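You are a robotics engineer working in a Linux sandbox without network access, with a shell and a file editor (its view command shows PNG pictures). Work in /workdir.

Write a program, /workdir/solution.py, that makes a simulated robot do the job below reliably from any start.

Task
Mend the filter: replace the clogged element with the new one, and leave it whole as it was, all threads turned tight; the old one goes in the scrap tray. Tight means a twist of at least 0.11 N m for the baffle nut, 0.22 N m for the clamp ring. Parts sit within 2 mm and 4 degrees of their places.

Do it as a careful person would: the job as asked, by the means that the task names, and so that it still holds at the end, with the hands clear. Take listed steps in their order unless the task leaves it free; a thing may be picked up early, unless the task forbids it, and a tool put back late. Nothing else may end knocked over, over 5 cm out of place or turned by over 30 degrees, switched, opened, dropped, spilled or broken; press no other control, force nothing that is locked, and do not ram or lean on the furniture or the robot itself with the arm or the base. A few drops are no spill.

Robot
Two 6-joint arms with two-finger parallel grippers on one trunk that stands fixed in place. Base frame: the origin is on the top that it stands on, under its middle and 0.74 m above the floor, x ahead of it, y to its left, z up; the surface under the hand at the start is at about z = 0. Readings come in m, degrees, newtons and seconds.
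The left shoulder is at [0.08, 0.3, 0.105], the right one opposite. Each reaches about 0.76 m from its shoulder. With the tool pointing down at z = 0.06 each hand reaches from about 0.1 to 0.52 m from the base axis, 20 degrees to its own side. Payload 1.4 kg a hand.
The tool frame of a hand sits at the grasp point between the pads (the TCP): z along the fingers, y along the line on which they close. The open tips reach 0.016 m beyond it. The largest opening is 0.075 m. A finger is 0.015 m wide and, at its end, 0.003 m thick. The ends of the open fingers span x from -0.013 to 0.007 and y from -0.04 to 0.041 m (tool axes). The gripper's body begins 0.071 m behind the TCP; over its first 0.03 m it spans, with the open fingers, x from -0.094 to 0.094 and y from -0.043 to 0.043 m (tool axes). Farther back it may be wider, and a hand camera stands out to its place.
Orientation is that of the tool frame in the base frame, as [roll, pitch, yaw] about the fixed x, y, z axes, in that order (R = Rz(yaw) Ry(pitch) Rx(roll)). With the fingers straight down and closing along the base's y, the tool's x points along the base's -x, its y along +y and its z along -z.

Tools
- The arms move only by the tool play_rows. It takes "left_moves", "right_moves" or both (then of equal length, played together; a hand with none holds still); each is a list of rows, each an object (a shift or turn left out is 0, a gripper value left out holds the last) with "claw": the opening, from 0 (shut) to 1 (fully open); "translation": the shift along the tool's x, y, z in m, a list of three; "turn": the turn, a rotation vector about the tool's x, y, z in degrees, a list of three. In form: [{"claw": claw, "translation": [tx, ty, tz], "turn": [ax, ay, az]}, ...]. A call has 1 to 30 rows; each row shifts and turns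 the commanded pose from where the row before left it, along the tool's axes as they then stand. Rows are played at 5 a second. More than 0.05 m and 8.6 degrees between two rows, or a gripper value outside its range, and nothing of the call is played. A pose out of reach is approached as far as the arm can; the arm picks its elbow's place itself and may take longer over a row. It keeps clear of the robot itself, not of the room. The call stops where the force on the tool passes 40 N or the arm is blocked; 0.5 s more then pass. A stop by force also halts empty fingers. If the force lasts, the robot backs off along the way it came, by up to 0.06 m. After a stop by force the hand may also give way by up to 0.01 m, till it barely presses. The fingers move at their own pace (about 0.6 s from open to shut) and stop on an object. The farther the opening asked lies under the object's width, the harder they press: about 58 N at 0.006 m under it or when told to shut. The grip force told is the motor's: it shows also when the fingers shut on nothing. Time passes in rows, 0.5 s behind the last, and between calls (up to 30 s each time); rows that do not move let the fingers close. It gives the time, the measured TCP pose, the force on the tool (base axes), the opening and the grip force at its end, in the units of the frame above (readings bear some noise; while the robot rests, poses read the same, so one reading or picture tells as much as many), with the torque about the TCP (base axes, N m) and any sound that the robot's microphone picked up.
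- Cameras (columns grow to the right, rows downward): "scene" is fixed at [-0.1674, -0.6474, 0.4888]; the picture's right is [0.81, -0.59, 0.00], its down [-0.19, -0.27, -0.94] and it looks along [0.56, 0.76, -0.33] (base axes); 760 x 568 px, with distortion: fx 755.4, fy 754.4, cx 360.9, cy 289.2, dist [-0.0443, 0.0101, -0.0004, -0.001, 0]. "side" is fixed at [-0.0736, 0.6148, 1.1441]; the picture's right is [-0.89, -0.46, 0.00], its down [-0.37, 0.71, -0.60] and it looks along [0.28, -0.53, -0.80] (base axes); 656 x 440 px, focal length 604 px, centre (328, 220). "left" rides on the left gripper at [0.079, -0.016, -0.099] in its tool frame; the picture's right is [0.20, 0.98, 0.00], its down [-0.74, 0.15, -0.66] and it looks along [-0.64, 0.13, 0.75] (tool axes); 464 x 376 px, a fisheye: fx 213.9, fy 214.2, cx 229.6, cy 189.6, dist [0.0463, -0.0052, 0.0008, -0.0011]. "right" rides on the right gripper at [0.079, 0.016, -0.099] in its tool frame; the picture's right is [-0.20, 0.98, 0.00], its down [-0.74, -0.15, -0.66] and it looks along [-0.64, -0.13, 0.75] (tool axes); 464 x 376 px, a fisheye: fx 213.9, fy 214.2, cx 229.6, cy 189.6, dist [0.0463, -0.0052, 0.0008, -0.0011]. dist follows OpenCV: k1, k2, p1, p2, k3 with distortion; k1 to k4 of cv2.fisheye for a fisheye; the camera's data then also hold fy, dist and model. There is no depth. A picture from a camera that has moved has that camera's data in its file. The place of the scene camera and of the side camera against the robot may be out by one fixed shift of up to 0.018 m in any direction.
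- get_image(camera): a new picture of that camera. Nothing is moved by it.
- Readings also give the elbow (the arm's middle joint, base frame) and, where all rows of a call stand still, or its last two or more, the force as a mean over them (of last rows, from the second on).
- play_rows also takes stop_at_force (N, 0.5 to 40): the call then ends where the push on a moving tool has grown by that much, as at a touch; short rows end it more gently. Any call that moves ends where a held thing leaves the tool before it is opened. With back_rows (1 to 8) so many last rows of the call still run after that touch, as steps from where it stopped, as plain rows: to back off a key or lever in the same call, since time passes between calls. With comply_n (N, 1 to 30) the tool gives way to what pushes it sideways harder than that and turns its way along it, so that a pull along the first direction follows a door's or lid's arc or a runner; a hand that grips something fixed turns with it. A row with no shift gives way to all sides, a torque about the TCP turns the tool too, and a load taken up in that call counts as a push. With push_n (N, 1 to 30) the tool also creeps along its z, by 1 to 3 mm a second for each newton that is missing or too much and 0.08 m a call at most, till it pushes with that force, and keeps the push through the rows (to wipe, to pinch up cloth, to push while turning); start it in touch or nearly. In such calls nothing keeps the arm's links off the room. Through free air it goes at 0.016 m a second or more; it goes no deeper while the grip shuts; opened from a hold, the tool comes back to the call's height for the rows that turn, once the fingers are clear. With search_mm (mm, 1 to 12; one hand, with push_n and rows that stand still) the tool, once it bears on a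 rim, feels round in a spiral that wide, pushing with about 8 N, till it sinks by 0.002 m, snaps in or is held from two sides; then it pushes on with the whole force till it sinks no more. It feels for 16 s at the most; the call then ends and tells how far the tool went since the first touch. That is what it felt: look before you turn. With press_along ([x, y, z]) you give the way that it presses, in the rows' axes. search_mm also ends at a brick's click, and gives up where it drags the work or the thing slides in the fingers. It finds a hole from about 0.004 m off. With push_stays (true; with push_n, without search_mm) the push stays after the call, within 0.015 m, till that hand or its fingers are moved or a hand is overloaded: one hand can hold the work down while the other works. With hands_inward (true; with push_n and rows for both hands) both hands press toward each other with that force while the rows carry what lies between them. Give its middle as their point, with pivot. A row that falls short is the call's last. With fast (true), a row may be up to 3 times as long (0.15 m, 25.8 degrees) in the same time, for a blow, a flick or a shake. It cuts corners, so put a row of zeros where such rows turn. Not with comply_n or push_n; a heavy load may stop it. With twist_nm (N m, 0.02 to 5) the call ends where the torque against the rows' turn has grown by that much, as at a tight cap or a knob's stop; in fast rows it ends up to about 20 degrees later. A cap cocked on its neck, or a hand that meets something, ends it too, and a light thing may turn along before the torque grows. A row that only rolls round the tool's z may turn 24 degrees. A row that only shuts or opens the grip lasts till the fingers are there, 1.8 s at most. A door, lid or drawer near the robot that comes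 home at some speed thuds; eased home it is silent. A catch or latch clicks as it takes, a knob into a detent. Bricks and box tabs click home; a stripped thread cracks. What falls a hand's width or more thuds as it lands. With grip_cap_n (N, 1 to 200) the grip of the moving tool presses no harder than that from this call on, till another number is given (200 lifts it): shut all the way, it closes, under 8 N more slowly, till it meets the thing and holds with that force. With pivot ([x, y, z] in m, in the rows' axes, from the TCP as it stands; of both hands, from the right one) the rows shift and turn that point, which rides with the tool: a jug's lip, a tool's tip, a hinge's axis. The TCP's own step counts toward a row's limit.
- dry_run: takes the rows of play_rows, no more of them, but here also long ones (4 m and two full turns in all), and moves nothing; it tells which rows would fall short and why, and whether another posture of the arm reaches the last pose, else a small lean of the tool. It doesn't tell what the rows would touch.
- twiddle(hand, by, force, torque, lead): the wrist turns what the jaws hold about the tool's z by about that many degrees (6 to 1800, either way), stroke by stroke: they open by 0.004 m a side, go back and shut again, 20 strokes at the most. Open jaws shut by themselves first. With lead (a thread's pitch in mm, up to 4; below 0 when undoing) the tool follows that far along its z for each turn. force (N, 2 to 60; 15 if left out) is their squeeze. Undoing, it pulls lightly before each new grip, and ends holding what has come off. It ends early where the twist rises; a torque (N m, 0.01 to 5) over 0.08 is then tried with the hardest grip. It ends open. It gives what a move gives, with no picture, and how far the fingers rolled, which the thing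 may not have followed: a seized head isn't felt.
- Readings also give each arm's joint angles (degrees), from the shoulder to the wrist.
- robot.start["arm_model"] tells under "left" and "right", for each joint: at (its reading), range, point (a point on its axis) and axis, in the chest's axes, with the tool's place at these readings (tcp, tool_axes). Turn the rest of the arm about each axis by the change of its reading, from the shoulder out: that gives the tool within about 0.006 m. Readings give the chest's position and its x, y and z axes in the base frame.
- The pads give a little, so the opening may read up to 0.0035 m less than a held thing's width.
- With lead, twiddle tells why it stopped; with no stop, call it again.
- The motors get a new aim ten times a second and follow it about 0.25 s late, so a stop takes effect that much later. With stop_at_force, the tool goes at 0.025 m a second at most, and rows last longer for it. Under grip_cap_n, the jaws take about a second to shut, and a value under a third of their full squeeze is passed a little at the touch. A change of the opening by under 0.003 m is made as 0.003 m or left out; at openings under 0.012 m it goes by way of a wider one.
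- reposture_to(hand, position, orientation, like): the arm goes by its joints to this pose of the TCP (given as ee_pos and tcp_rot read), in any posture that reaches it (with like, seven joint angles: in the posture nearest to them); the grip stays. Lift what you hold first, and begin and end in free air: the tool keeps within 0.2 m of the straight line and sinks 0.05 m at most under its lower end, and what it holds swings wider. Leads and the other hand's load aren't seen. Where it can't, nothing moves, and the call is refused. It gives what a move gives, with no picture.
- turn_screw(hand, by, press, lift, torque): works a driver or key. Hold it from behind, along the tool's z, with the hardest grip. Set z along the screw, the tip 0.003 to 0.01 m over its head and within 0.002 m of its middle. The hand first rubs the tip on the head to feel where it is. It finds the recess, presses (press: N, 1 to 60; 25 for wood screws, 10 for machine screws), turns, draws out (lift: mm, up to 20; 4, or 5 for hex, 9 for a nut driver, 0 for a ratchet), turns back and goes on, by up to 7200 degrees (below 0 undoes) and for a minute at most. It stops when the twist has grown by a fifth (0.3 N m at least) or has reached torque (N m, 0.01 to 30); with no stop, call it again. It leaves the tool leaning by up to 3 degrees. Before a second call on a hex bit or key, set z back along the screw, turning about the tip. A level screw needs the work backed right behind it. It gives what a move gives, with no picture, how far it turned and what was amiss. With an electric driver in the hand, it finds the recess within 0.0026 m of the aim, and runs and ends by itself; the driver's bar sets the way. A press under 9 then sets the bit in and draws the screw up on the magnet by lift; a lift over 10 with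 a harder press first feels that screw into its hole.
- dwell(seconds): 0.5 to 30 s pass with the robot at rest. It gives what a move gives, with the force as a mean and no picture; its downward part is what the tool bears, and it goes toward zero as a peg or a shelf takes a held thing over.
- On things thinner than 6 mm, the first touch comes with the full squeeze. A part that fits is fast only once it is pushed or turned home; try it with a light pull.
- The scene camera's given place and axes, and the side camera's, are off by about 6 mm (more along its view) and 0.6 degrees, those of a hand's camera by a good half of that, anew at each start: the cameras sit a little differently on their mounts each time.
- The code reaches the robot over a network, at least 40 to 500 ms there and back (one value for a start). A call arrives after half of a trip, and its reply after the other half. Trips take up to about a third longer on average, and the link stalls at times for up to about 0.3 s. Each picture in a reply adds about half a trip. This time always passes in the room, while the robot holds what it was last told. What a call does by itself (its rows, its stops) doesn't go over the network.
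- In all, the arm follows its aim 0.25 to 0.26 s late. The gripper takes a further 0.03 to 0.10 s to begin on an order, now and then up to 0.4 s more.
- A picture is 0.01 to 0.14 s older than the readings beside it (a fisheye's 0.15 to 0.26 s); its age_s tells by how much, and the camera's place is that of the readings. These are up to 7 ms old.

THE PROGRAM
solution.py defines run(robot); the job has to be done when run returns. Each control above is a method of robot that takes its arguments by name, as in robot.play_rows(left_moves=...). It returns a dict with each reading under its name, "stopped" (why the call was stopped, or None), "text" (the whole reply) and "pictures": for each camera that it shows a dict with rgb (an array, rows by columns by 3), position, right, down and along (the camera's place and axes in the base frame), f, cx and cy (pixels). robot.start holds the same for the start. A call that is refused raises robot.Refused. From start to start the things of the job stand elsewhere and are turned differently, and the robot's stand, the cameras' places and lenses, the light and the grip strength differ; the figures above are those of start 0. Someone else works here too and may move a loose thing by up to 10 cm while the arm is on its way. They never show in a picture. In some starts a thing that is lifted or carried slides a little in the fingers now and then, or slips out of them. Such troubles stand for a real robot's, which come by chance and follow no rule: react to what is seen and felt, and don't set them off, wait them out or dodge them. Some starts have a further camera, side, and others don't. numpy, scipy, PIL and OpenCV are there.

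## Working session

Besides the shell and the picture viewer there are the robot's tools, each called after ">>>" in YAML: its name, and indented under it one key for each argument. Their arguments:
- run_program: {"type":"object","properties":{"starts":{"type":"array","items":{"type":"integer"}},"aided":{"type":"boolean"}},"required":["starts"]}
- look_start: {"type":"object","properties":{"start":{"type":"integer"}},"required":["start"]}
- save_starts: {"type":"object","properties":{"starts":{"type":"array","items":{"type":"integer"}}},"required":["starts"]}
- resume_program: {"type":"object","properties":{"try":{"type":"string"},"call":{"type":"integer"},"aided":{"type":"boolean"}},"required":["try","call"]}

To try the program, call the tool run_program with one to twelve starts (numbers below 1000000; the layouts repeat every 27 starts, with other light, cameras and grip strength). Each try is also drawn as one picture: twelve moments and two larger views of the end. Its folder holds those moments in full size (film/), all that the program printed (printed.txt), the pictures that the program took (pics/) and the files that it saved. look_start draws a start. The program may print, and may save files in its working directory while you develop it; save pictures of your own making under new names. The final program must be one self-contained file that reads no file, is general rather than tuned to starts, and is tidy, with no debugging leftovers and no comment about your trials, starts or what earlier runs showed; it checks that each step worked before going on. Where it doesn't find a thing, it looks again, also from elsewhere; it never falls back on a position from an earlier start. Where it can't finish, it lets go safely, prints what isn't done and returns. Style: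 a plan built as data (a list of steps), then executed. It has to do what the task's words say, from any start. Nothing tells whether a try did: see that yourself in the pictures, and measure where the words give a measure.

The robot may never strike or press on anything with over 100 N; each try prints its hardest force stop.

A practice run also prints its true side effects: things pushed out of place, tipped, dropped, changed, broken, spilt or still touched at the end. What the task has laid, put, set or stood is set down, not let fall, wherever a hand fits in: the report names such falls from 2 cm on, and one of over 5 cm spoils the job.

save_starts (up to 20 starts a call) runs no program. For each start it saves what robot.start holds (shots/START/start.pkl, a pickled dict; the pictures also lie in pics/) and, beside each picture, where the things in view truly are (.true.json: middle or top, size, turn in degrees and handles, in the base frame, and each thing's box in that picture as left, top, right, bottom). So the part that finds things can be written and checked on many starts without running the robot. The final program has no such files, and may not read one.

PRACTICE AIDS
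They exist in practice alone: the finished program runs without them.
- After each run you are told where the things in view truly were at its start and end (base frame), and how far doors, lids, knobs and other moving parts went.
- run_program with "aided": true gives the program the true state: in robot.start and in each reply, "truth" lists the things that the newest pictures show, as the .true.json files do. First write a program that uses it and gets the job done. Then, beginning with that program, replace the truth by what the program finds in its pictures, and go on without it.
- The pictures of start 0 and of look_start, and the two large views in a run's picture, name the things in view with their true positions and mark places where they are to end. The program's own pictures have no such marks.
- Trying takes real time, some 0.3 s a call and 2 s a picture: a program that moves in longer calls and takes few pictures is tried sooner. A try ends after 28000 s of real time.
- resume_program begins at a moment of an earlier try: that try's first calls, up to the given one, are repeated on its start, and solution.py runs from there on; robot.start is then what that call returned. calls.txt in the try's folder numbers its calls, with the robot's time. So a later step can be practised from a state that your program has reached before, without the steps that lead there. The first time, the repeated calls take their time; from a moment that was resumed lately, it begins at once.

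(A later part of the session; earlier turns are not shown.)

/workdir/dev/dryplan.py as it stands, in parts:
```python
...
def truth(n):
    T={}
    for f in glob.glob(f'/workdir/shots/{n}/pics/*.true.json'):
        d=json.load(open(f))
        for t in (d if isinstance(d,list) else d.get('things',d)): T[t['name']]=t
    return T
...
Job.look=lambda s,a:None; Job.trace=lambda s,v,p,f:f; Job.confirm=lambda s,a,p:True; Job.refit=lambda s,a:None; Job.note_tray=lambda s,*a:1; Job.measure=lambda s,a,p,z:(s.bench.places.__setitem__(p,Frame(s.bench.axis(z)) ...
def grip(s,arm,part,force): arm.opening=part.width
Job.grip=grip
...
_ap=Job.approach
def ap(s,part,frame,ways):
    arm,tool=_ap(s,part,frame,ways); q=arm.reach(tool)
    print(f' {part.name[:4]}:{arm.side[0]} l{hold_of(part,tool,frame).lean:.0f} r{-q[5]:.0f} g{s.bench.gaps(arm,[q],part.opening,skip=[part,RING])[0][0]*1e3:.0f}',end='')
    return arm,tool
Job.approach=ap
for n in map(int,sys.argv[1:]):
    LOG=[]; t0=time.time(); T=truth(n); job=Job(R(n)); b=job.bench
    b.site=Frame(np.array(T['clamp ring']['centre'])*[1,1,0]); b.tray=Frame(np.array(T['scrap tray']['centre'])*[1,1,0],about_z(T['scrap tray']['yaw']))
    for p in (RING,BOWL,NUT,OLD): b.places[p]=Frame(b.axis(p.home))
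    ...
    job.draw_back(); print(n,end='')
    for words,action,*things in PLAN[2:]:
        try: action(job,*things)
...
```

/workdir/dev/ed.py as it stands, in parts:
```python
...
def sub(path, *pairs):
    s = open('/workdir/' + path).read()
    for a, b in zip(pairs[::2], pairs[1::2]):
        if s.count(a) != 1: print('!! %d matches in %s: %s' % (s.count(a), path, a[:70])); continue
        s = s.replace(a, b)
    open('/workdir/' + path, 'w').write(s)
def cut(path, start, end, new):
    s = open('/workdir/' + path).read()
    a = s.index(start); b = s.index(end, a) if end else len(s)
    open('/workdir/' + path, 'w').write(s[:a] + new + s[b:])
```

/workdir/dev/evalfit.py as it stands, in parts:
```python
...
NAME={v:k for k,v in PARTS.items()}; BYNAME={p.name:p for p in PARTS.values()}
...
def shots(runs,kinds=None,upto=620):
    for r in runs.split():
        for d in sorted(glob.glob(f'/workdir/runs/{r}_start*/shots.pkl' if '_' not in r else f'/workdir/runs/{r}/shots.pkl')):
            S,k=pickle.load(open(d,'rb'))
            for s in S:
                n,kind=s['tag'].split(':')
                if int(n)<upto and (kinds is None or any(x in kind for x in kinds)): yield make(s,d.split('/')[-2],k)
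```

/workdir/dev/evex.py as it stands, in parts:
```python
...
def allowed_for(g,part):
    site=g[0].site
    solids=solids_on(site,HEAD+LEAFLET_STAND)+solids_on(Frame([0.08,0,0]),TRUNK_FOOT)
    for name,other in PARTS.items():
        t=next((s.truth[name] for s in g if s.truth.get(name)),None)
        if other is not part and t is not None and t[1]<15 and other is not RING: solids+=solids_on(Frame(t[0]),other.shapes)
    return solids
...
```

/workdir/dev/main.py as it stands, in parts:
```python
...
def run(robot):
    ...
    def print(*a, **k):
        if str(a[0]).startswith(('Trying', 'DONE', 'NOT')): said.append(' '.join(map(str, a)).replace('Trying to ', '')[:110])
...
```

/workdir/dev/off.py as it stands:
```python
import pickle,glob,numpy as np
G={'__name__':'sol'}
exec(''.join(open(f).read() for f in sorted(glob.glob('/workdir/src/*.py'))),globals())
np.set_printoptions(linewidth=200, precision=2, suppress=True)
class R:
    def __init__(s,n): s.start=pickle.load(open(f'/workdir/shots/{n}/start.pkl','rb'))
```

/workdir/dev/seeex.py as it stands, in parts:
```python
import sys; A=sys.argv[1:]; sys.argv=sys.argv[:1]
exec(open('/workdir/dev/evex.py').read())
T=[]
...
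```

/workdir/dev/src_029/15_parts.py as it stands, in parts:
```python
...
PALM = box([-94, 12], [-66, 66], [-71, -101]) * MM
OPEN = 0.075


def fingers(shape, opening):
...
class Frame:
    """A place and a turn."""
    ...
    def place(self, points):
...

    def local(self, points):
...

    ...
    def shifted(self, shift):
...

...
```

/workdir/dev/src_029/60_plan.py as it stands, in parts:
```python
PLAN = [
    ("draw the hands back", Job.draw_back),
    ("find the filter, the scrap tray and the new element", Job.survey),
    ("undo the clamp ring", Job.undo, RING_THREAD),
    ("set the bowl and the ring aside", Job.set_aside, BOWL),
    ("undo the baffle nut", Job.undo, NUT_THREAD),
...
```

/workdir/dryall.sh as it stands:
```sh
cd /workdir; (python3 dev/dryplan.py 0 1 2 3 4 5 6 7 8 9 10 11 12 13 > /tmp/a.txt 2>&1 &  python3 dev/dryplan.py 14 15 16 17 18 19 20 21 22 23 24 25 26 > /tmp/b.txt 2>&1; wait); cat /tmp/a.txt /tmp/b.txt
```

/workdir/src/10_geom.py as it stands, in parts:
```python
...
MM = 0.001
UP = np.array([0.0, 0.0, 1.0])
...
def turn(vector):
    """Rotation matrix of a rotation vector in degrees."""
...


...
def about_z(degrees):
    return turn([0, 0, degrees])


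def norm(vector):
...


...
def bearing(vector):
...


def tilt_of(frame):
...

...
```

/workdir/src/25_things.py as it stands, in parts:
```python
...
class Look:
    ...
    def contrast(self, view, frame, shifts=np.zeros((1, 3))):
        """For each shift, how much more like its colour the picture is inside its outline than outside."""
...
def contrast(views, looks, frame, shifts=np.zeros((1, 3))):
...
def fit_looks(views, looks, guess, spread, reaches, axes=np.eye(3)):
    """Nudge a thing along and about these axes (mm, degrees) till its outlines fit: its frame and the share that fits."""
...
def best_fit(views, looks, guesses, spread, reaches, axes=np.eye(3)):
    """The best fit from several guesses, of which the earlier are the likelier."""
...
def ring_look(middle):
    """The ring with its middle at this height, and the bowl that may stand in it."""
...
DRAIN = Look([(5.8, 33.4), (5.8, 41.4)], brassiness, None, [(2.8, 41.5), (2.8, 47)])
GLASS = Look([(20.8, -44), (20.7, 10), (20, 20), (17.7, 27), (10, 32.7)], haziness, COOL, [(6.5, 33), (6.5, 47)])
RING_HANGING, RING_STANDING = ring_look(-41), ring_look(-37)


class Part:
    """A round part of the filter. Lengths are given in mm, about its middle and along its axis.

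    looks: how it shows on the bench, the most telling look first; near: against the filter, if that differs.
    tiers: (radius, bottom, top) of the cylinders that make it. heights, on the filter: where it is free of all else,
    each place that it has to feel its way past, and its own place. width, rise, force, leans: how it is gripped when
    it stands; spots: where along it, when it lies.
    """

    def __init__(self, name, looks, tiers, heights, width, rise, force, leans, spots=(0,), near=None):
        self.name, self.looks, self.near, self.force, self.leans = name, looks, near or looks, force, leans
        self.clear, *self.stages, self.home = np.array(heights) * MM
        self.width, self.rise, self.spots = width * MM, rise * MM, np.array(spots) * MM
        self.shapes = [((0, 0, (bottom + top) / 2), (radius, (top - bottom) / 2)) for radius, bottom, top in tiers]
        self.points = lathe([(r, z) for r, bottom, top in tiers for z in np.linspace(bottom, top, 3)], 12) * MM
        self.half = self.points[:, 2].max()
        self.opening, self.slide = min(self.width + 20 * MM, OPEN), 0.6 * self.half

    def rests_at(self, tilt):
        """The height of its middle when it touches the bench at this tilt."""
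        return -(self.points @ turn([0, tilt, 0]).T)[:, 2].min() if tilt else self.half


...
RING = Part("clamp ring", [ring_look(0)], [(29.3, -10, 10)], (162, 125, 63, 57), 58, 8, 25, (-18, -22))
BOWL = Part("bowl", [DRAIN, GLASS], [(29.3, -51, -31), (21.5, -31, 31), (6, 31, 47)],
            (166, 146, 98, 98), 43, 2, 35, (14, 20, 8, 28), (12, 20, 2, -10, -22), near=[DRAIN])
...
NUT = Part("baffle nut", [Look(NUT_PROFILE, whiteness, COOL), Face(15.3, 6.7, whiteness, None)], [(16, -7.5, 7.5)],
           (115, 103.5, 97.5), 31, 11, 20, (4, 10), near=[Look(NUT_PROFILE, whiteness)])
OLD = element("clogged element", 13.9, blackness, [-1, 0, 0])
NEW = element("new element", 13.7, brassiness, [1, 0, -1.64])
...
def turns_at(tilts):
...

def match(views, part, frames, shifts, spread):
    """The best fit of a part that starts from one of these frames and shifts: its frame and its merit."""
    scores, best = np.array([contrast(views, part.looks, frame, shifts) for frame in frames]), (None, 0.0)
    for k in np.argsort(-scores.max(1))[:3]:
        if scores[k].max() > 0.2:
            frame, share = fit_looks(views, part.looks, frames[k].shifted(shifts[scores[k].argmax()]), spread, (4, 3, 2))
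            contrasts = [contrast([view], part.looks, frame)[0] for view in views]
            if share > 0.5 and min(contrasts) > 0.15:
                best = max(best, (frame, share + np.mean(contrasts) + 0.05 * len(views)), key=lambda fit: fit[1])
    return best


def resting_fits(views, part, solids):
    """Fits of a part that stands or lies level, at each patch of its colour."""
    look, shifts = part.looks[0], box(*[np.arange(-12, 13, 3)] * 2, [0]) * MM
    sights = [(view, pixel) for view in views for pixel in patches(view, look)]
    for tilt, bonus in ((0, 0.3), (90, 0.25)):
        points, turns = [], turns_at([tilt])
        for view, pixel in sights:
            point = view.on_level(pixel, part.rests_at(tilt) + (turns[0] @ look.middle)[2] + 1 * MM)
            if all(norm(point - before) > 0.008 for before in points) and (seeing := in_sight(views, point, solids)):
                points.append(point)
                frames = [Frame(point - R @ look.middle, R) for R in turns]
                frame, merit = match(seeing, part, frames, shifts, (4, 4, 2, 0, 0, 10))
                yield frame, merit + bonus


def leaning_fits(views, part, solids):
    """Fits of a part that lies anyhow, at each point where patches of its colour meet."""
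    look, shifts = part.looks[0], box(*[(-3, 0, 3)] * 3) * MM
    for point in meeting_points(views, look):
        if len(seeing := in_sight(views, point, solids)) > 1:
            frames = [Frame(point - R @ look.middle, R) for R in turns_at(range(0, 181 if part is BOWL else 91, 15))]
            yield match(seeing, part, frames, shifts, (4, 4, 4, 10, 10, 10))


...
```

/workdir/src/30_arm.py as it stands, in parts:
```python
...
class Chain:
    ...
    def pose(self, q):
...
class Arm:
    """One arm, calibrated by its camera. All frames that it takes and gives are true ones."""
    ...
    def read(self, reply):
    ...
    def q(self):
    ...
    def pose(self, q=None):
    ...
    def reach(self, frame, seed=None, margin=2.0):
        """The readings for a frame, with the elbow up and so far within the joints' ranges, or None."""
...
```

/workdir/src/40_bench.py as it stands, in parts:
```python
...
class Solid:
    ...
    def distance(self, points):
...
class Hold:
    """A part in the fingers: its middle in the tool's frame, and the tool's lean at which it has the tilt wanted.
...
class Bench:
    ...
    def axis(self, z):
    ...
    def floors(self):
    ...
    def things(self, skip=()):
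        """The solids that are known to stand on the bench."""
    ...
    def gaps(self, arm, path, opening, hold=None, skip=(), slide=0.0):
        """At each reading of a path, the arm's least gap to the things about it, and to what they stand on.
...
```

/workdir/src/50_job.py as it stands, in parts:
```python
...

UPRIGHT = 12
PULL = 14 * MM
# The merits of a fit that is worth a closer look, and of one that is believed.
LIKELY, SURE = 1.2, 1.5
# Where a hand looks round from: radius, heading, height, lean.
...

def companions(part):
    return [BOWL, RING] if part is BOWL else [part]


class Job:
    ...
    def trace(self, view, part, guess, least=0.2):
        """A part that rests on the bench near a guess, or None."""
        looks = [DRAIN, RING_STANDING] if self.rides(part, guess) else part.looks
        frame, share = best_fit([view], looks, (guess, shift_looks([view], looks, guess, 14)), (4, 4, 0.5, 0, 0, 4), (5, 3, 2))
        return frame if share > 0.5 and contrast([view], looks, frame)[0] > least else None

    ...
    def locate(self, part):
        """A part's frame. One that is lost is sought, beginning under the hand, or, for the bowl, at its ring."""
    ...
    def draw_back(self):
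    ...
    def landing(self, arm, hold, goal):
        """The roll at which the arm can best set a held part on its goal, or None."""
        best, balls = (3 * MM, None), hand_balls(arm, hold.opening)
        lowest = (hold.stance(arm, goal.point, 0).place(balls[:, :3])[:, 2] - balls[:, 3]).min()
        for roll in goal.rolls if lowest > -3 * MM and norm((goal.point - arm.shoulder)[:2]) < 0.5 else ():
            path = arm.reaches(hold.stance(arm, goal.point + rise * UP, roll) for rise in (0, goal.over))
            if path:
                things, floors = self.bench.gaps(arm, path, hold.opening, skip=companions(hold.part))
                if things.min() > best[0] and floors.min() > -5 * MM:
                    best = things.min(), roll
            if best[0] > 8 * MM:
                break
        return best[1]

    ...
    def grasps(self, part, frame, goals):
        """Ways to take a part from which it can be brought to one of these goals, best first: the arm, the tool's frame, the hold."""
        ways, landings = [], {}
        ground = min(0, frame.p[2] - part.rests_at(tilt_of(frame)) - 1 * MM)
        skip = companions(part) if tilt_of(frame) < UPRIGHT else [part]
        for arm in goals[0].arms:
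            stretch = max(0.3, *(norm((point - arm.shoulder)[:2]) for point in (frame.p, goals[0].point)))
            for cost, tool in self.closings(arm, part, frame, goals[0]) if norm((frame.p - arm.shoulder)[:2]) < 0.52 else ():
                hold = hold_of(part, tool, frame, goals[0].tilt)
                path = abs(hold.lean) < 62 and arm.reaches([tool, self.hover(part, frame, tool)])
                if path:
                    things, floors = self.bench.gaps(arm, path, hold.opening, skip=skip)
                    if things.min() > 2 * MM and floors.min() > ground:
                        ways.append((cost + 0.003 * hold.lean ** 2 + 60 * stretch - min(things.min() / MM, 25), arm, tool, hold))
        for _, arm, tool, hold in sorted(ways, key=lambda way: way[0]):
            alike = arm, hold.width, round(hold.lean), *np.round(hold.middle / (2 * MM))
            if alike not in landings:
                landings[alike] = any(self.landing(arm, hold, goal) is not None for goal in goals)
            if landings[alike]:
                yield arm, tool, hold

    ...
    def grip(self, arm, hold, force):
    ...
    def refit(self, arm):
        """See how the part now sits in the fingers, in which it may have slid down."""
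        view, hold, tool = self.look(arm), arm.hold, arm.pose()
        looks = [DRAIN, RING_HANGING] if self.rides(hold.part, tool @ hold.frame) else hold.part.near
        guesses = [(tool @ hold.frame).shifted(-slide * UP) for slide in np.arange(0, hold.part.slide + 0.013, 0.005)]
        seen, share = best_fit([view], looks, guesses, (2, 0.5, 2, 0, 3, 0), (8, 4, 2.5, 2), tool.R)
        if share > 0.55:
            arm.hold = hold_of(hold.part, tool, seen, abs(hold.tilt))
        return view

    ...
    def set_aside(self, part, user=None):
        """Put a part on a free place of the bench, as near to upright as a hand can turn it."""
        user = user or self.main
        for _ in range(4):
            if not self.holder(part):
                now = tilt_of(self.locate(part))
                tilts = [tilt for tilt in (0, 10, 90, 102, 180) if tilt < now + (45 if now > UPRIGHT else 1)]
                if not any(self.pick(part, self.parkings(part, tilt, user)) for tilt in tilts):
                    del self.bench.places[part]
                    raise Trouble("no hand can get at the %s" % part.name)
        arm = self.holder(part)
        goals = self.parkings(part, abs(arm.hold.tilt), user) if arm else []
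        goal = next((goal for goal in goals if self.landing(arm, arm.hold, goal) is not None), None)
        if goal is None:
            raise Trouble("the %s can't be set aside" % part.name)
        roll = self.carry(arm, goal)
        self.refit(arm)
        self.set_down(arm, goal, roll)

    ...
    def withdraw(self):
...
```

```bash
cd /workdir; cat > /tmp/e.py <<'E'
exec(open('/workdir/dev/ed.py').read())
T='src/25_things.py'; J='src/50_job.py'
sub(T,'def match(views, part, frames, shifts, spread):','def match(views, looks, frames, shifts, spread):',
'np.array([contrast(views, part.looks, frame, shifts) for frame in frames]), (None','np.array([contrast(views, looks, frame, shifts) for frame in frames]), (None',
'fit_looks(views, part.looks, frames[k]','fit_looks(views, looks, frames[k]','[contrast([view], part.looks, frame)[0] for view','[contrast([view], looks, frame)[0] for view',
'match(seeing, part, frames, shifts, (4, 4, 2,','match(seeing, looks, frames, shifts, (4, 4, 2,','match(seeing, part, frames, shifts, (4, 4, 4,','match(seeing, part.looks, frames, shifts, (4, 4, 4,',
'points, turns = [], turns_at([tilt])','points, turns, looks = [], turns_at([tilt]), IN_RING if part is BOWL and not tilt else part.looks',
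'RING_HANGING, RING_STANDING = ring_look(-41), ring_look(-37)','IN_RING, IN_HANGING_RING = [DRAIN, ring_look(-37)], [DRAIN, ring_look(-41)]')
sub(J,'[DRAIN, RING_STANDING] if','IN_RING if','[DRAIN, RING_HANGING] if','IN_HANGING_RING if',
'''def companions(part):
    return [BOWL, RING] if part is BOWL else [part]
''','''def companions(part):
    return [BOWL, RING] if part in (BOWL, RING) else [part]
''','skip=companions(hold.part))','skip=[hold.part] + [RING] * (hold.part is BOWL))',
'skip = companions(part) if tilt_of(frame) < UPRIGHT else [part]','skip = [part, RING] if part is BOWL and tilt_of(frame) < UPRIGHT else [part]')
sub('dev/evex.py','if other is not part and t','if other not in companions(part) and t')
cut('dev/dryplan.py','def grip(s,','_co=','''def grip(s,arm,hold,force): arm.opening=hold.width
Job.grip=grip; Arm.relax=lambda s:None
''')
cut('dev/dryplan.py','def ap(s,','for n in map','''def ap(s,part,frame,goals):
    r=_ap(s,part,frame,goals)
    if r: arm,tool,hold=r; q=arm.reach(tool); print(f' {part.name[:4]}:{arm.side[0]} l{hold.lean:.0f} r{-q[5]:.0f} g{s.bench.gaps(arm,[q],hold.opening,skip=[part,RING])[0][0]*1e3:.0f}'+(f' t{goals[0].tilt}' if goals[0].tilt else '')+(' ends' if hold.width!=part.width else ''),end='')
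    return r
Job.approach=ap
def setup(n):
    global LOG
    LOG=[]; T=truth(n); job=Job(R(n)); b=job.bench
    b.site=Frame(np.array(T['clamp ring']['centre'])*[1,1,0]); b.tray=Frame(np.array(T['scrap tray']['centre'])*[1,1,0],about_z(T['scrap tray']['yaw']))
    for p in (RING,BOWL,NUT,OLD): b.places[p]=Frame(b.axis(p.home))
    b.places[NEW]=Frame(T['new element']['centre']); job.main=min(job.arms,key=lambda a:norm(b.site.p-a.shoulder)-.02*a.inward)
    for a in job.arms: a.reply={a.side+'_torque':[0,0,1]}
    job.draw_back(); return job
''')
cut('dev/dryplan.py','for n in map','    for words,action','''for n in map(int,sys.argv[1:]):
    t0=time.time(); job=setup(n); b=job.bench; print(n,end='')
''')
E
python3 /tmp/e.py; ./mk.sh; bash dryall.sh | cut -c1-210
```

```text
1893 solution.py
0 bowl:r l14 r0 g16 @ [120 -45] @ [ 315 -360] clog:l l15 r-0 g8 new :r l25 r0 g27 baff:r l4 r0 g72 bowl:r l14 r0 g56 sweeps [-130, -50, -100, 100] rows 2525 cpu 11
1 bowl:l l14 r0 g16 @ [120  45] @ [360 435] clog:l l15 r0 g8 new :l l15 r0 g28 baff:l l4 r0 g75 bowl:l l14 r0 g56 sweeps [45, 130, -100, 100] rows 2466 cpu 11
2 bowl:r l14 r0 g16 @ [ 285 -165] @ [ 360 -270] clog:l l15 r-0 g8 new :l l15 r-0 g48 baff:r l4 r0 g29 bowl:r l14 r0 g64 sweeps [-125, -65, -100, 100] rows 2508 cpu 11
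3 bowl:r l14 r0 g16 @ [ 300 -165] @ [ 375 -270] clog:l l15 r-0 g8 new :r l15 r0 g35 baff:r l4 r-65 g30 bowl:r l14 r0 g68 sweeps [-125, -65, -100, 100] rows 2555 cpu 11
4 bowl:l l14 r-0 g16 @ [120  45] @ [285 180] clog:l l15 r-0 g8 new :l l15 r-29 g30 baff:l l4 r-0 g32 bowl:l l14 r-0 g56 sweeps [50, 130, -100, 100] rows 2423 cpu 11
5 bowl:r l14 r0 g16 @ [120 -45] @ [ 360 -345] clog:l l15 r0 g8 new :r l15 r0 g37 baff:r l4 r-9 g32 bowl:r l14 r0 g56 sweeps [-130, -50, -100, 100] rows 2511 cpu 11
6 bowl:r l14 r0 g16 @ [ 315 -270] @ [ 300 -405] clog:l l15 r0 g8 new :r l15 r49 g30 baff:r l4 r0 g51 bowl:r l14 r0 g48 sweeps [-130, -45, -100, 100] rows 2561 cpu 11
7 bowl:l l14 r-0 g16 @ [120  45] @ [375 210] clog:l l15 r-0 g8 new :l l25 r-40 g31 baff:l l4 r65 g29 bowl:l l14 r-0 g56 sweeps [45, 130, -100, 100] rows 2476 cpu 11
8 bowl:r l14 r-0 g16 @ [ 315 -240] @ [ 300 -375] clog:l l15 r-0 g8 new :r l15 r-29 g17 baff:r l4 r0 g50 bowl:r l14 r0 g41 sweeps [-130, -45, -100, 100] rows 2553 cpu 11
9 bowl:l l14 r0 g16 @ [285 195] @ [180 525] clog:l l15 r0 g8 new :l l15 r19 g25 baff:l l4 r0 g71 bowl:l l14 r-19 g27 sweeps [45, 130, -100, 100] rows 2551 cpu 11
10 bowl:r l14 r-0 g16 @ [ 300 -210] @ [ 315 -345] clog:l l15 r0 g8 new :r l15 r-0 g27 baff:r l4 r-0 g50 bowl:r l14 r-0 g49 sweeps [-125, -55, -100, 100] rows 2573 cpu 11
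11 bowl:r l14 r-0 g16 @ [120 -30] @ [ 375 -270] clog:l l15 r-0 g8 new :r l15 r29 g29 baff:r l4 r-74 g28 bowl:r l14 r-0 g51 sweeps [-130, -50, -100, 100] rows 2520 cpu 11
12 bowl:r l14 r0 g16 @ [120 -45] @ [ 375 -330] clog:l l15 r-0 g8 new :r l15 r-29 g28 baff:r l4 r-65 g30 bowl:r l14 r0 g56 sweeps [-130, -45, -100, 100] rows 2539 cpu 10
13 bowl:r l14 r-0 g16 @ [ 270 -150] @ [ 315 -315] clog:l l15 r-0 g8 new :r l35 r46 g29 baff:r l4 r-9 g29 bowl:r l14 r-0 g29 sweeps [-130, -45, -100, 100] rows 2568 cpu 10
14 bowl:r l14 r-0 g16 @ [ 315 -315] @ [270 -45] clog:l l15 r-0 g8 new :r l15 r-0 g27 baff:r l4 r27 g27 bowl:r l14 r-0 g36 sweeps [-130, -45, -100, 100] rows 2579 cpu 12
15 bowl:r l14 r0 g16 @ [ 345 -165] @ [120  30] clog:l l15 r0 g8 new :r l15 r-19 g36 baff:r l4 r0 g44 bowl:r l14 r-0 g51 sweeps [-125, -65, -100, 100] rows 2547 cpu 11
16 bowl:l l14 r-0 g16 @ [375 195] @ [120 -30] clog:l l15 r-0 g8 new :l l15 r-19 g33 baff:l l4 r-0 g43 bowl:l l14 r-0 g29 sweeps [50, 130, -100, 100] rows 2441 cpu 11
17 bowl:r l14 r-0 g16 @ [ 285 -165] @ [135  15] clog:l l15 r0 g8 new :r l15 r-29 g36 baff:r l4 r-0 g45 bowl:r l14 r-0 g64 sweeps [-125, -65, -100, 100] rows 2546 cpu 12
18 bowl:r l14 r-0 g16 @ [120 -45] @ [ 375 -210] clog:l l15 r-0 g8 new :r l15 r-19 g26 baff:r l4 r65 g29 bowl:r l14 r-0 g56 sweeps [-130, -45, -100, 100] rows 2499 cpu 11
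19 bowl:r l14 r-0 g16 @ [ 345 -165] @ [ 315 -300] clog:l l15 r-0 g8 new :r l15 r-0 g28 baff:r l4 r-0 g50 bowl:r l14 r-0 g51 sweeps [-125, -65, -100, 100] rows 2526 cpu 11
20 bowl:r l14 r0 g16 @ [ 300 -375] @ [315 -90] clog:l l15 r0 g8 new :r l15 r0 g37 baff:r l4 r37 g31 bowl:r l14 r0 g57 sweeps [-130, -45, -100, 100] rows 2553 cpu 10
21 bowl:l l14 r-0 g16 @ [120 -30] @ [ 375 -240] clog:l l15 r-0 g8 new :r l15 r-19 g26 baff:r l4 r-74 g30 bowl:r l14 r0 g51 sweeps [-125, -65, -100, 100] rows 2634 cpu 11
22 bowl:l l14 r0 g16 @ [120  45] @ [375 195] clog:l l15 r0 g8 new :r l15 r-0 g53 baff:l l4 r65 g32 bowl:l l14 r0 g56 sweeps [50, 130, -100, 100] rows 2508 cpu 11
23 bowl:r l14 r0 g16 @ [ 330 -285] @ [ 285 -420] clog:l l15 r-0 g8 new :r l15 r0 g33 baff:r l4 r0 g56 bowl:r l14 r0 g37 sweeps [-125, -55, -100, 100] rows 2605 cpu 11
24 bowl:l l14 r0 g16 @ [120 -45] @ [ 375 -360] clog:l l15 r0 g8 new :r l15 r-0 g31 baff:r l4 r-0 g79 bowl:l l14 r0 g51 sweeps [-125, -65, -100, 100] rows 2702 cpu 11
25 bowl:r l14 r-0 g16 @ [ 285 -165] @ [120 -45] clog:l l15 r-0 g8 new :l l15 r-39 g25 baff:r l4 r-0 g45 bowl:r l14 r-0 g64 sweeps [-125, -65, -100, 100] rows 2570 cpu 12
26 bowl:l l14 r0 g16 @ [120  45] @ [375 375] clog:l l15 r0 g8 new :r l15 r-29 g26 baff:l l4 r0 g48 bowl:l l14 r0 g56 sweeps [50, 130, -100, 100] rows 2492 cpu 10
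```

```bash
cd /workdir; cat > dev/drydrop.py <<'E'
import sys; A=sys.argv[1:]; sys.argv=sys.argv[:1]
exec(open('/workdir/dev/dryplan.py').read())
import io,contextlib,copy
TRUE={}
_rel=Job.release
def rel(s,arm,point):
    part,f=arm.hold.part,arm.pose()@arm.hold.frame; _rel(s,arm,point); t=tilt_of(f)
    t=min((0,90,180),key=lambda x:abs(x-t)); t=0 if t==180 and part in(OLD,NEW) else t
    TRUE[part]=Frame([*point[:2],part.rests_at(t) if point[2]<.05 else point[2]],about_z(bearing(f.R[:,2]))@turn([0,t,0])); print(' @',(point[:2]*1e3).round().astype(int),end='')
Job.release=rel
Job.seek=lambda s,part,near:s.bench.places.__setitem__(part,TRUE[part])
part=globals()[A[0]]; rng=np.random.default_rng(int(A[1])); ok=0; N=int(A[2])
step={OLD:6,NEW:7,NUT:8,BOWL:11}[part]
for k in range(N):
    n=int(rng.integers(27)); t0=time.time()
    with contextlib.redirect_stdout(io.StringIO()):
        job=setup(n); b=job.bench
        for w,action,*th in PLAN[2:step]: action(job,*th)
    src=b.places.pop(part).p; dst=b.tray.p if part is OLD else b.site.p
    tilt=rng.choice([90,180]) if part is NUT else 90
    while True:
        p=src+(dst-src)*rng.uniform()+rng.normal(0,.045,3); d=about_z(rng.uniform(0,360))@[1,0,0]
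        R=about_z(rng.uniform(0,360))@turn([0,tilt,0])
        def free(p):
            f=Frame([*p[:2],part.rests_at(tilt)+(3*MM if b.floors()[0].distance(np.r_[p[:2],0])<0.001 else 0)],R)
            return f if min(s.distance(f.place(part.points)).min() for s in b.things([part]))>0 else None
        if free(p): break
    for _ in range(int(rng.exponential(.04)/.002)):   # rolls on till it meets something
        if free(p+.002*R[:,1]): p=p+.002*R[:,1]
    TRUE[part]=f=free(p); out=io.StringIO(); res='ok'
    with contextlib.redirect_stdout(out):
        try: PLAN[step][1](job,*PLAN[step][2:]); job.withdraw()
        except Trouble as t: res='FAIL '+str(t)
    ok+=res=='ok'
    if res!='ok' or len(A)>3: print(n,(f.p[:2]*1e3).round(),'site',(b.site.local(f.p)[:2]*1e3).round(),f't{tilt}@{bearing(R[:,2]):.0f}',out.getvalue()[:150],res,'%.0fs'%(time.time()-t0),flush=True)
print(A[0],ok,'of',N)
E
(timeout 550 python3 dev/drydrop.py NEW 1 14 v > /tmp/o1 2>&1 &  timeout 550 python3 dev/drydrop.py OLD 1 14 v > /tmp/o2 2>&1; wait); cat /tmp/o1 /tmp/o2 | sed 's/  */ /g' | cut -c1-220
```

```text
12 [ 243. -174.] site [-17. -74.] t90@-14 new :r l15 r-116 g7 t90 ends @ [ 375 -225] new :r l-45 r-112 g41 @ [ 315 -255] new :r l15 r0 g49 @ [ 260 -100] ok 19s
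Traceback (most recent call last):
 File "/workdir/dev/drydrop.py", line 17, in <module>
 job=setup(n); b=job.bench
 File "<string>", line 28, in setup
TypeError: 'numpy.ndarray' object is not callable
12 [221. 87.] site [-39. 187.] t90@-62 clog:l l15 r-75 g19 t90 ends @ [187 150] ok 7s
Traceback (most recent call last):
 File "/workdir/dev/drydrop.py", line 17, in <module>
 job=setup(n); b=job.bench
 File "<string>", line 28, in setup
TypeError: 'numpy.ndarray' object is not callable
```

```bash
cd /workdir; sed -i 's/\bR=about_z/Q=about_z/; s/else 0)\],R)/else 0)],Q)/; s/002\*R\[:,1\]/002*Q[:,1]/g; s/bearing(R\[:,2\])/bearing(Q[:,2])/' dev/drydrop.py; (timeout 560 python3 dev/drydrop.py NEW 1 16 v > /tmp/o1 2>&1 &  timeout 560 python3 dev/drydrop.py NUT 1 14 v > /tmp/o2 2>&1; wait); cat /tmp/o1 /tmp/o2 | sed 's/  */ /g;s/\[ /[/g;s/new :/:/g;s/baff:/:/g' | cut -c1-200
```

```text
12 [243. -174.] site [-17. -74.] t90@-14 :r l15 r-116 g7 t90 ends @ [375 -225] :r l-45 r-112 g41 @ [315 -255] :r l15 r0 g49 @ [260 -100] ok 18s
13 [104. -32.] site [-56. -32.] t90@-136 :r l-45 r-42 g5 @ [270 -435] :r l15 r-0 g52 @ [160 0] ok 8s
9 [215. 68.] site [55. -32.] t90@54 :l l15 r-16 g19 t90 ends @ [285 90] :l l-50 r-67 g16 t10 @ [300 525] :l l15 r-0 g57 @ [160 100] ok 21s
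16 [214. 92.] site [-46. 42.] t90@-29 :l l-45 r-29 g20 @ [390 315] :l l15 r19 g24 @ [260 50] ok 9s
12 [247. -193.] site [-13. -93.] t90@-132 :r l15 r18 g10 t90 @ [375 -225] :r l-45 r0 g43 @ [315 -255] :r l15 r0 g49 @ [260 -100] ok 13s
23 [247. -118.] site [37. -118.] t90@92 :r l-45 r60 g46 @ [360 -180] :r l35 r-31 g27 @ [210 0] ok 10s
24 [313. -54.] site [53. -54.] t90@-121 :r l15 r-61 g22 t90 ends @ [135 60] :l l-45 r-37 g43 @ [390 300] :l l15 r10 g27 @ [260 0] ok 18s
6 [326. -134.] site [116. -84.] t90@132 :r l-45 r115 g2 t10 @ [360 -180] :r l35 r-42 g20 @ [210 -50] ok 15s
1 [332. -4.] site [72. -104.] t90@-81 :r l-45 r55 g49 @ [180 0] :l l15 r-49 g24 @ [260 100] ok 10s
5 [305. -128.] site [45. -78.] t90@106 :r l-45 r91 g20 @ [300 -225] :r l15 r0 g54 @ [260 -50] ok 8s
21 [135. -77.] site [-125. -77.] t90@45 :r l15 r-106 g7 t90 ends @ [285 -165] :r l-50 r113 g38 @ [315 -345] :r l15 r0 g61 @ [260 0] ok 20s
14 [237. 45.] site [77. 45.] t90@-9 :r l0 r-66 g31 t90 @ [270 -165] :r l-45 r78 g11 @ [300 -210] :r l25 r-21 g26 @ [160 0] ok 25s
21 [208. -54.] site [-52. -54.] t90@-4 :r l-50 r-72 g5 t10 @ [285 -165] :r l15 r0 g64 @ [260 0] ok 12s
18 [249. -190.] site [-11. -90.] t90@6 :r l15 r-95 g17 t90 ends @ [315 -315] :r l50 r-53 g87 @ [375 -330] :r l15 r-0 g27 @ [260 -100] ok 13s
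16 [142. 153.] site [-118. 103.] t90@6 :l l-45 r-104 g23 @ [390 315] :l l15 r19 g24 @ [260 50] ok 11s
26 [338. -43.] site [78. -93.] t90@172 :l l-50 r-44 g13 @ [375 270] :l l15 r0 g30 @ [260 50] ok 12s
NEW 16 of 16
12 [286. -254.] site [26. -154.] t180@119 :r l48 r-100 g52 t102 @ [345 -270] :r l0 r0 g30 t90 @ [315 -315] :r l0 r0 g62 t90 @ [345 -270] :r l0 r0 g30 t90 @ [315 -315] baff FAIL the baffle nut can't be
3 [415. -203.] site [155. -203.] t90@-165 :r l-40 r-0 g10 t10 @ [375 -270] :r l4 r-65 g30 ok 12s
19 [260. 82.] site [0. 82.] t90@-139 FAIL no hand can get at the baffle nut 11s
11 [252. -165.] site [-8. -115.] t90@-147 :r l-35 r-2 g20 t10 @ [300 -225] :r l4 r-0 g68 ok 11s
9 [181. 307.] site [21. 207.] t180@-114 :l l10 r-33 g3 t180 @ [285 90] :l l48 r37 g32 t102 @ [180 525] :l l0 r-0 g72 t90 @ [285 75] :r l-35 r14 g31 t10 @ [120 -30] :l ok 38s
23 [244. -214.] site [34. -214.] t90@-59 :r l0 r83 g36 t90 @ [285 -165] :r l-35 r0 g42 t10 @ [285 -420] :r l4 r0 g56 ok 13s
12 [361. -224.] site [101. -124.] t90@-38 :r l-10 r116 g29 t90 @ [315 -285] :r l-35 r0 g39 t10 @ [375 -255] :r l4 r74 g31 ok 12s
15 [186. -0.] site [-74. -0.] t180@-122 :r l48 r90 g24 t102 @ [120 -30] :l l-35 r23 g37 t10 @ [255 -135] :r l10 r77 g26 ok 20s
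18 [288. -155.] site [28. -55.] t180@135 :r l0 r-64 g7 t180 @ [345 -270] :r l48 r-102 g91 t102 @ [315 -315] :r l0 r-0 g62 t90 @ [345 -270] :r l0 r-0 g30 t90 @ [315 -315] FAIL the baffle nut can't be t
0 [277. -259.] site [17. -209.] t180@38 :r l48 r16 g31 t102 @ [315 -225] :r l0 r0 g53 t90 @ [375 -210] :r l0 r-113 g35 t90 @ [300 -225] :r l-35 r0 g35 t10 @ [360 -210] b ok 22s
20 [278. -81.] site [68. -31.] t90@-68 :r l40 r-84 g6 t10 @ [315 -210] :r l4 r54 g30 ok 9s
26 [134. 383.] site [-126. 333.] t180@93 :l l48 r-21 g28 t102 @ [375 375] :l l0 r27 g28 t90 @ [390 315] :l l15 r-108 g27 t90 ends @ [375 375] :l l-35 r-111 g30 t10 @ [390 315 ok 22s
4 [340. 35.] site [80. -15.] t180@-149 :l l48 r-107 g13 t102 @ [360 165] :l l15 r-0 g27 t90 @ [285 180] :l l0 r-0 g31 t90 @ [360 165] :l l10 r-28 g29 t90 @ [285 180] :l FAIL the baffle nut can't be ta
18 [331. -62.] site [71. 38.] t180@102 :r l0 r-37 g30 t180 @ [345 -270] :r l48 r-102 g91 t102 @ [315 -315] :r l0 r-0 g62 t90 @ [345 -270] :r l0 r-0 g30 t90 @ [315 -315] FAIL the baffle nut can't be ta
NUT 9 of 14
```

```bash
cd /workdir; cat > /tmp/e.py <<'E'
exec(open('/workdir/dev/ed.py').read())
T='src/25_things.py'; J='src/50_job.py'
sub(T,'''    def rests_at(self, tilt):''','''    def releases(self, now):
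        """The tilts at which to let go of it, best first, when it has this tilt now. From a small one it drops upright."""
        tipping = np.degrees(np.arctan2(self.points[:, 0].max(), self.half))
        small = [tilt for tilt in (0, 10, 20, 35) if min(now - 82, 5) < tilt < 0.56 * tipping]
        return [0] if now < UPRIGHT else small + [tilt for tilt in (90, 102, 180) if tilt < now + 45]

    def rests_at(self, tilt):''','class Part:','UPRIGHT = 12\n\n\nclass Part:','UPRIGHT = 12\n\n\nclass Part:','class Part:')
sub('src/15_parts.py','OPEN = 0.075\n','OPEN = 0.075\nUPRIGHT = 12\n')
sub(J,'UPRIGHT = 12\n','','''                now = tilt_of(self.locate(part))
                tilts = [tilt for tilt in (0, 10, 90, 102, 180) if tilt < now + (45 if now > UPRIGHT else 1)]
''','''                tilts = part.releases(tilt_of(self.locate(part)))
''')
E
python3 /tmp/e.py; sed -i '$ s/.*/RESUME, LAST, DROPS, SPIN = None, 9, {5: 0, 6: 0, 7: 0, 8: 0}, 1/' dev/main.py; ./mk.sh dev/dbg.py dev/main.py; (timeout 560 python3 dev/drydrop.py NUT 2 20 > /tmp/o1 2>&1 &  timeout 560 python3 dev/drydrop.py NUT 1 14 > /tmp/o2 2>&1; wait); cat /tmp/o1 /tmp/o2 | sed 's/  */ /g;s/\[ /[/g;s/new :/:/g;s/baff:/:/g' | cut -c1-200
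cat > /tmp/r.py <<'E'
exec(open('/workdir/dev/evalfit.py').read())
for s in shots('030_start100 030_start103 030_start106 030_start107 027_start1 027_start2 027_start3',['refit']):
    name,mid,lean=s.hold; part=BYNAME[name]; t=s.truth.get(NAME[part])
    if t is None: continue
    out=[]
    for off in (0,.5,1):   # pretend that the part was thought to sit higher
        slide=off*(part.slide+.01)*(s.run!='030_start100')
        h=Hold(part,mid+slide*(UP@s.tool.R),lean); looks=IN_HANGING_RING if part is BOWL else part.near
        G=[(s.tool@h.frame).shifted(-x*UP) for x in np.arange(0,part.slide+.013,.005)]
        f,sh=best_fit([s.view],looks,G,(2,.5,2,0,3,0),(8,4,2.5,2),s.tool.R); out.append('%5.1f/%.2f'%((f.p-t[0])[2]*1e3,sh))
    print(s.run[4:],s.n,name[:4],*out,end=' | ' if s.n%1==1 else '\n')
E
python3 /tmp/r.py | paste - - 
```

```text
2060 solution.py
2 [299. -121.] site [39. -121.] t90@-163 FAIL no hand can get at the baffle nut 12s
NUT 19 of 20
19 [260. 82.] site [0. 82.] t90@-139 FAIL no hand can get at the baffle nut 13s
NUT 13 of 14
start100 184 bowl   1.0/0.98   1.0/0.98   1.0/0.98	start100 190 bowl   0.9/0.99   0.9/0.99   0.9/0.99
start100 196 bowl   0.4/0.99   0.4/0.99   0.4/0.99	start100 202 bowl  -0.5/1.00  -0.5/1.00  -0.5/1.00
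start100 208 bowl  -0.7/0.99  -0.7/0.99  -0.7/0.99	start100 214 bowl  -0.7/0.99  -0.7/0.99  -0.7/0.99
start103 157 bowl   2.0/0.89   2.3/0.87   2.2/0.88	start103 249 baff   0.5/0.97   1.4/0.96   1.7/0.97
start103 272 clog  -1.2/1.00  -1.1/1.00  -1.1/1.00	start103 299 new    1.4/1.00   1.6/1.00   1.6/1.00
start103 333 baff   1.8/0.99   2.6/1.00   2.3/1.00	start103 449 bowl   1.0/1.00   1.0/1.00   1.0/1.00
start106 166 bowl   4.6/0.98   4.6/0.98   4.6/0.98	start106 259 baff   1.0/0.99   1.9/0.97   2.1/0.97
start106 285 clog  -0.7/0.90  -0.6/0.90  -0.6/0.90	start106 311 new    0.2/0.99   0.2/0.99   0.2/0.99
start106 341 baff   0.3/0.97   1.1/0.99   0.9/0.97	start106 456 bowl   0.8/1.00   0.9/1.00   0.9/1.00
start107 158 bowl   2.1/0.97   2.1/0.97   2.1/0.97	start107 244 baff  -0.3/1.00   0.6/1.00   0.3/1.00
start107 268 clog   2.5/1.00   2.5/1.00   2.5/1.00	start107 295 new    1.0/1.00   1.1/1.00   1.2/1.00
start107 326 baff   0.7/0.96   1.8/0.96   1.4/0.96	start107 435 bowl   1.0/0.98   1.1/0.98   1.1/0.98
start107 449 bowl   1.5/0.97   1.5/0.95   1.6/0.98	
```

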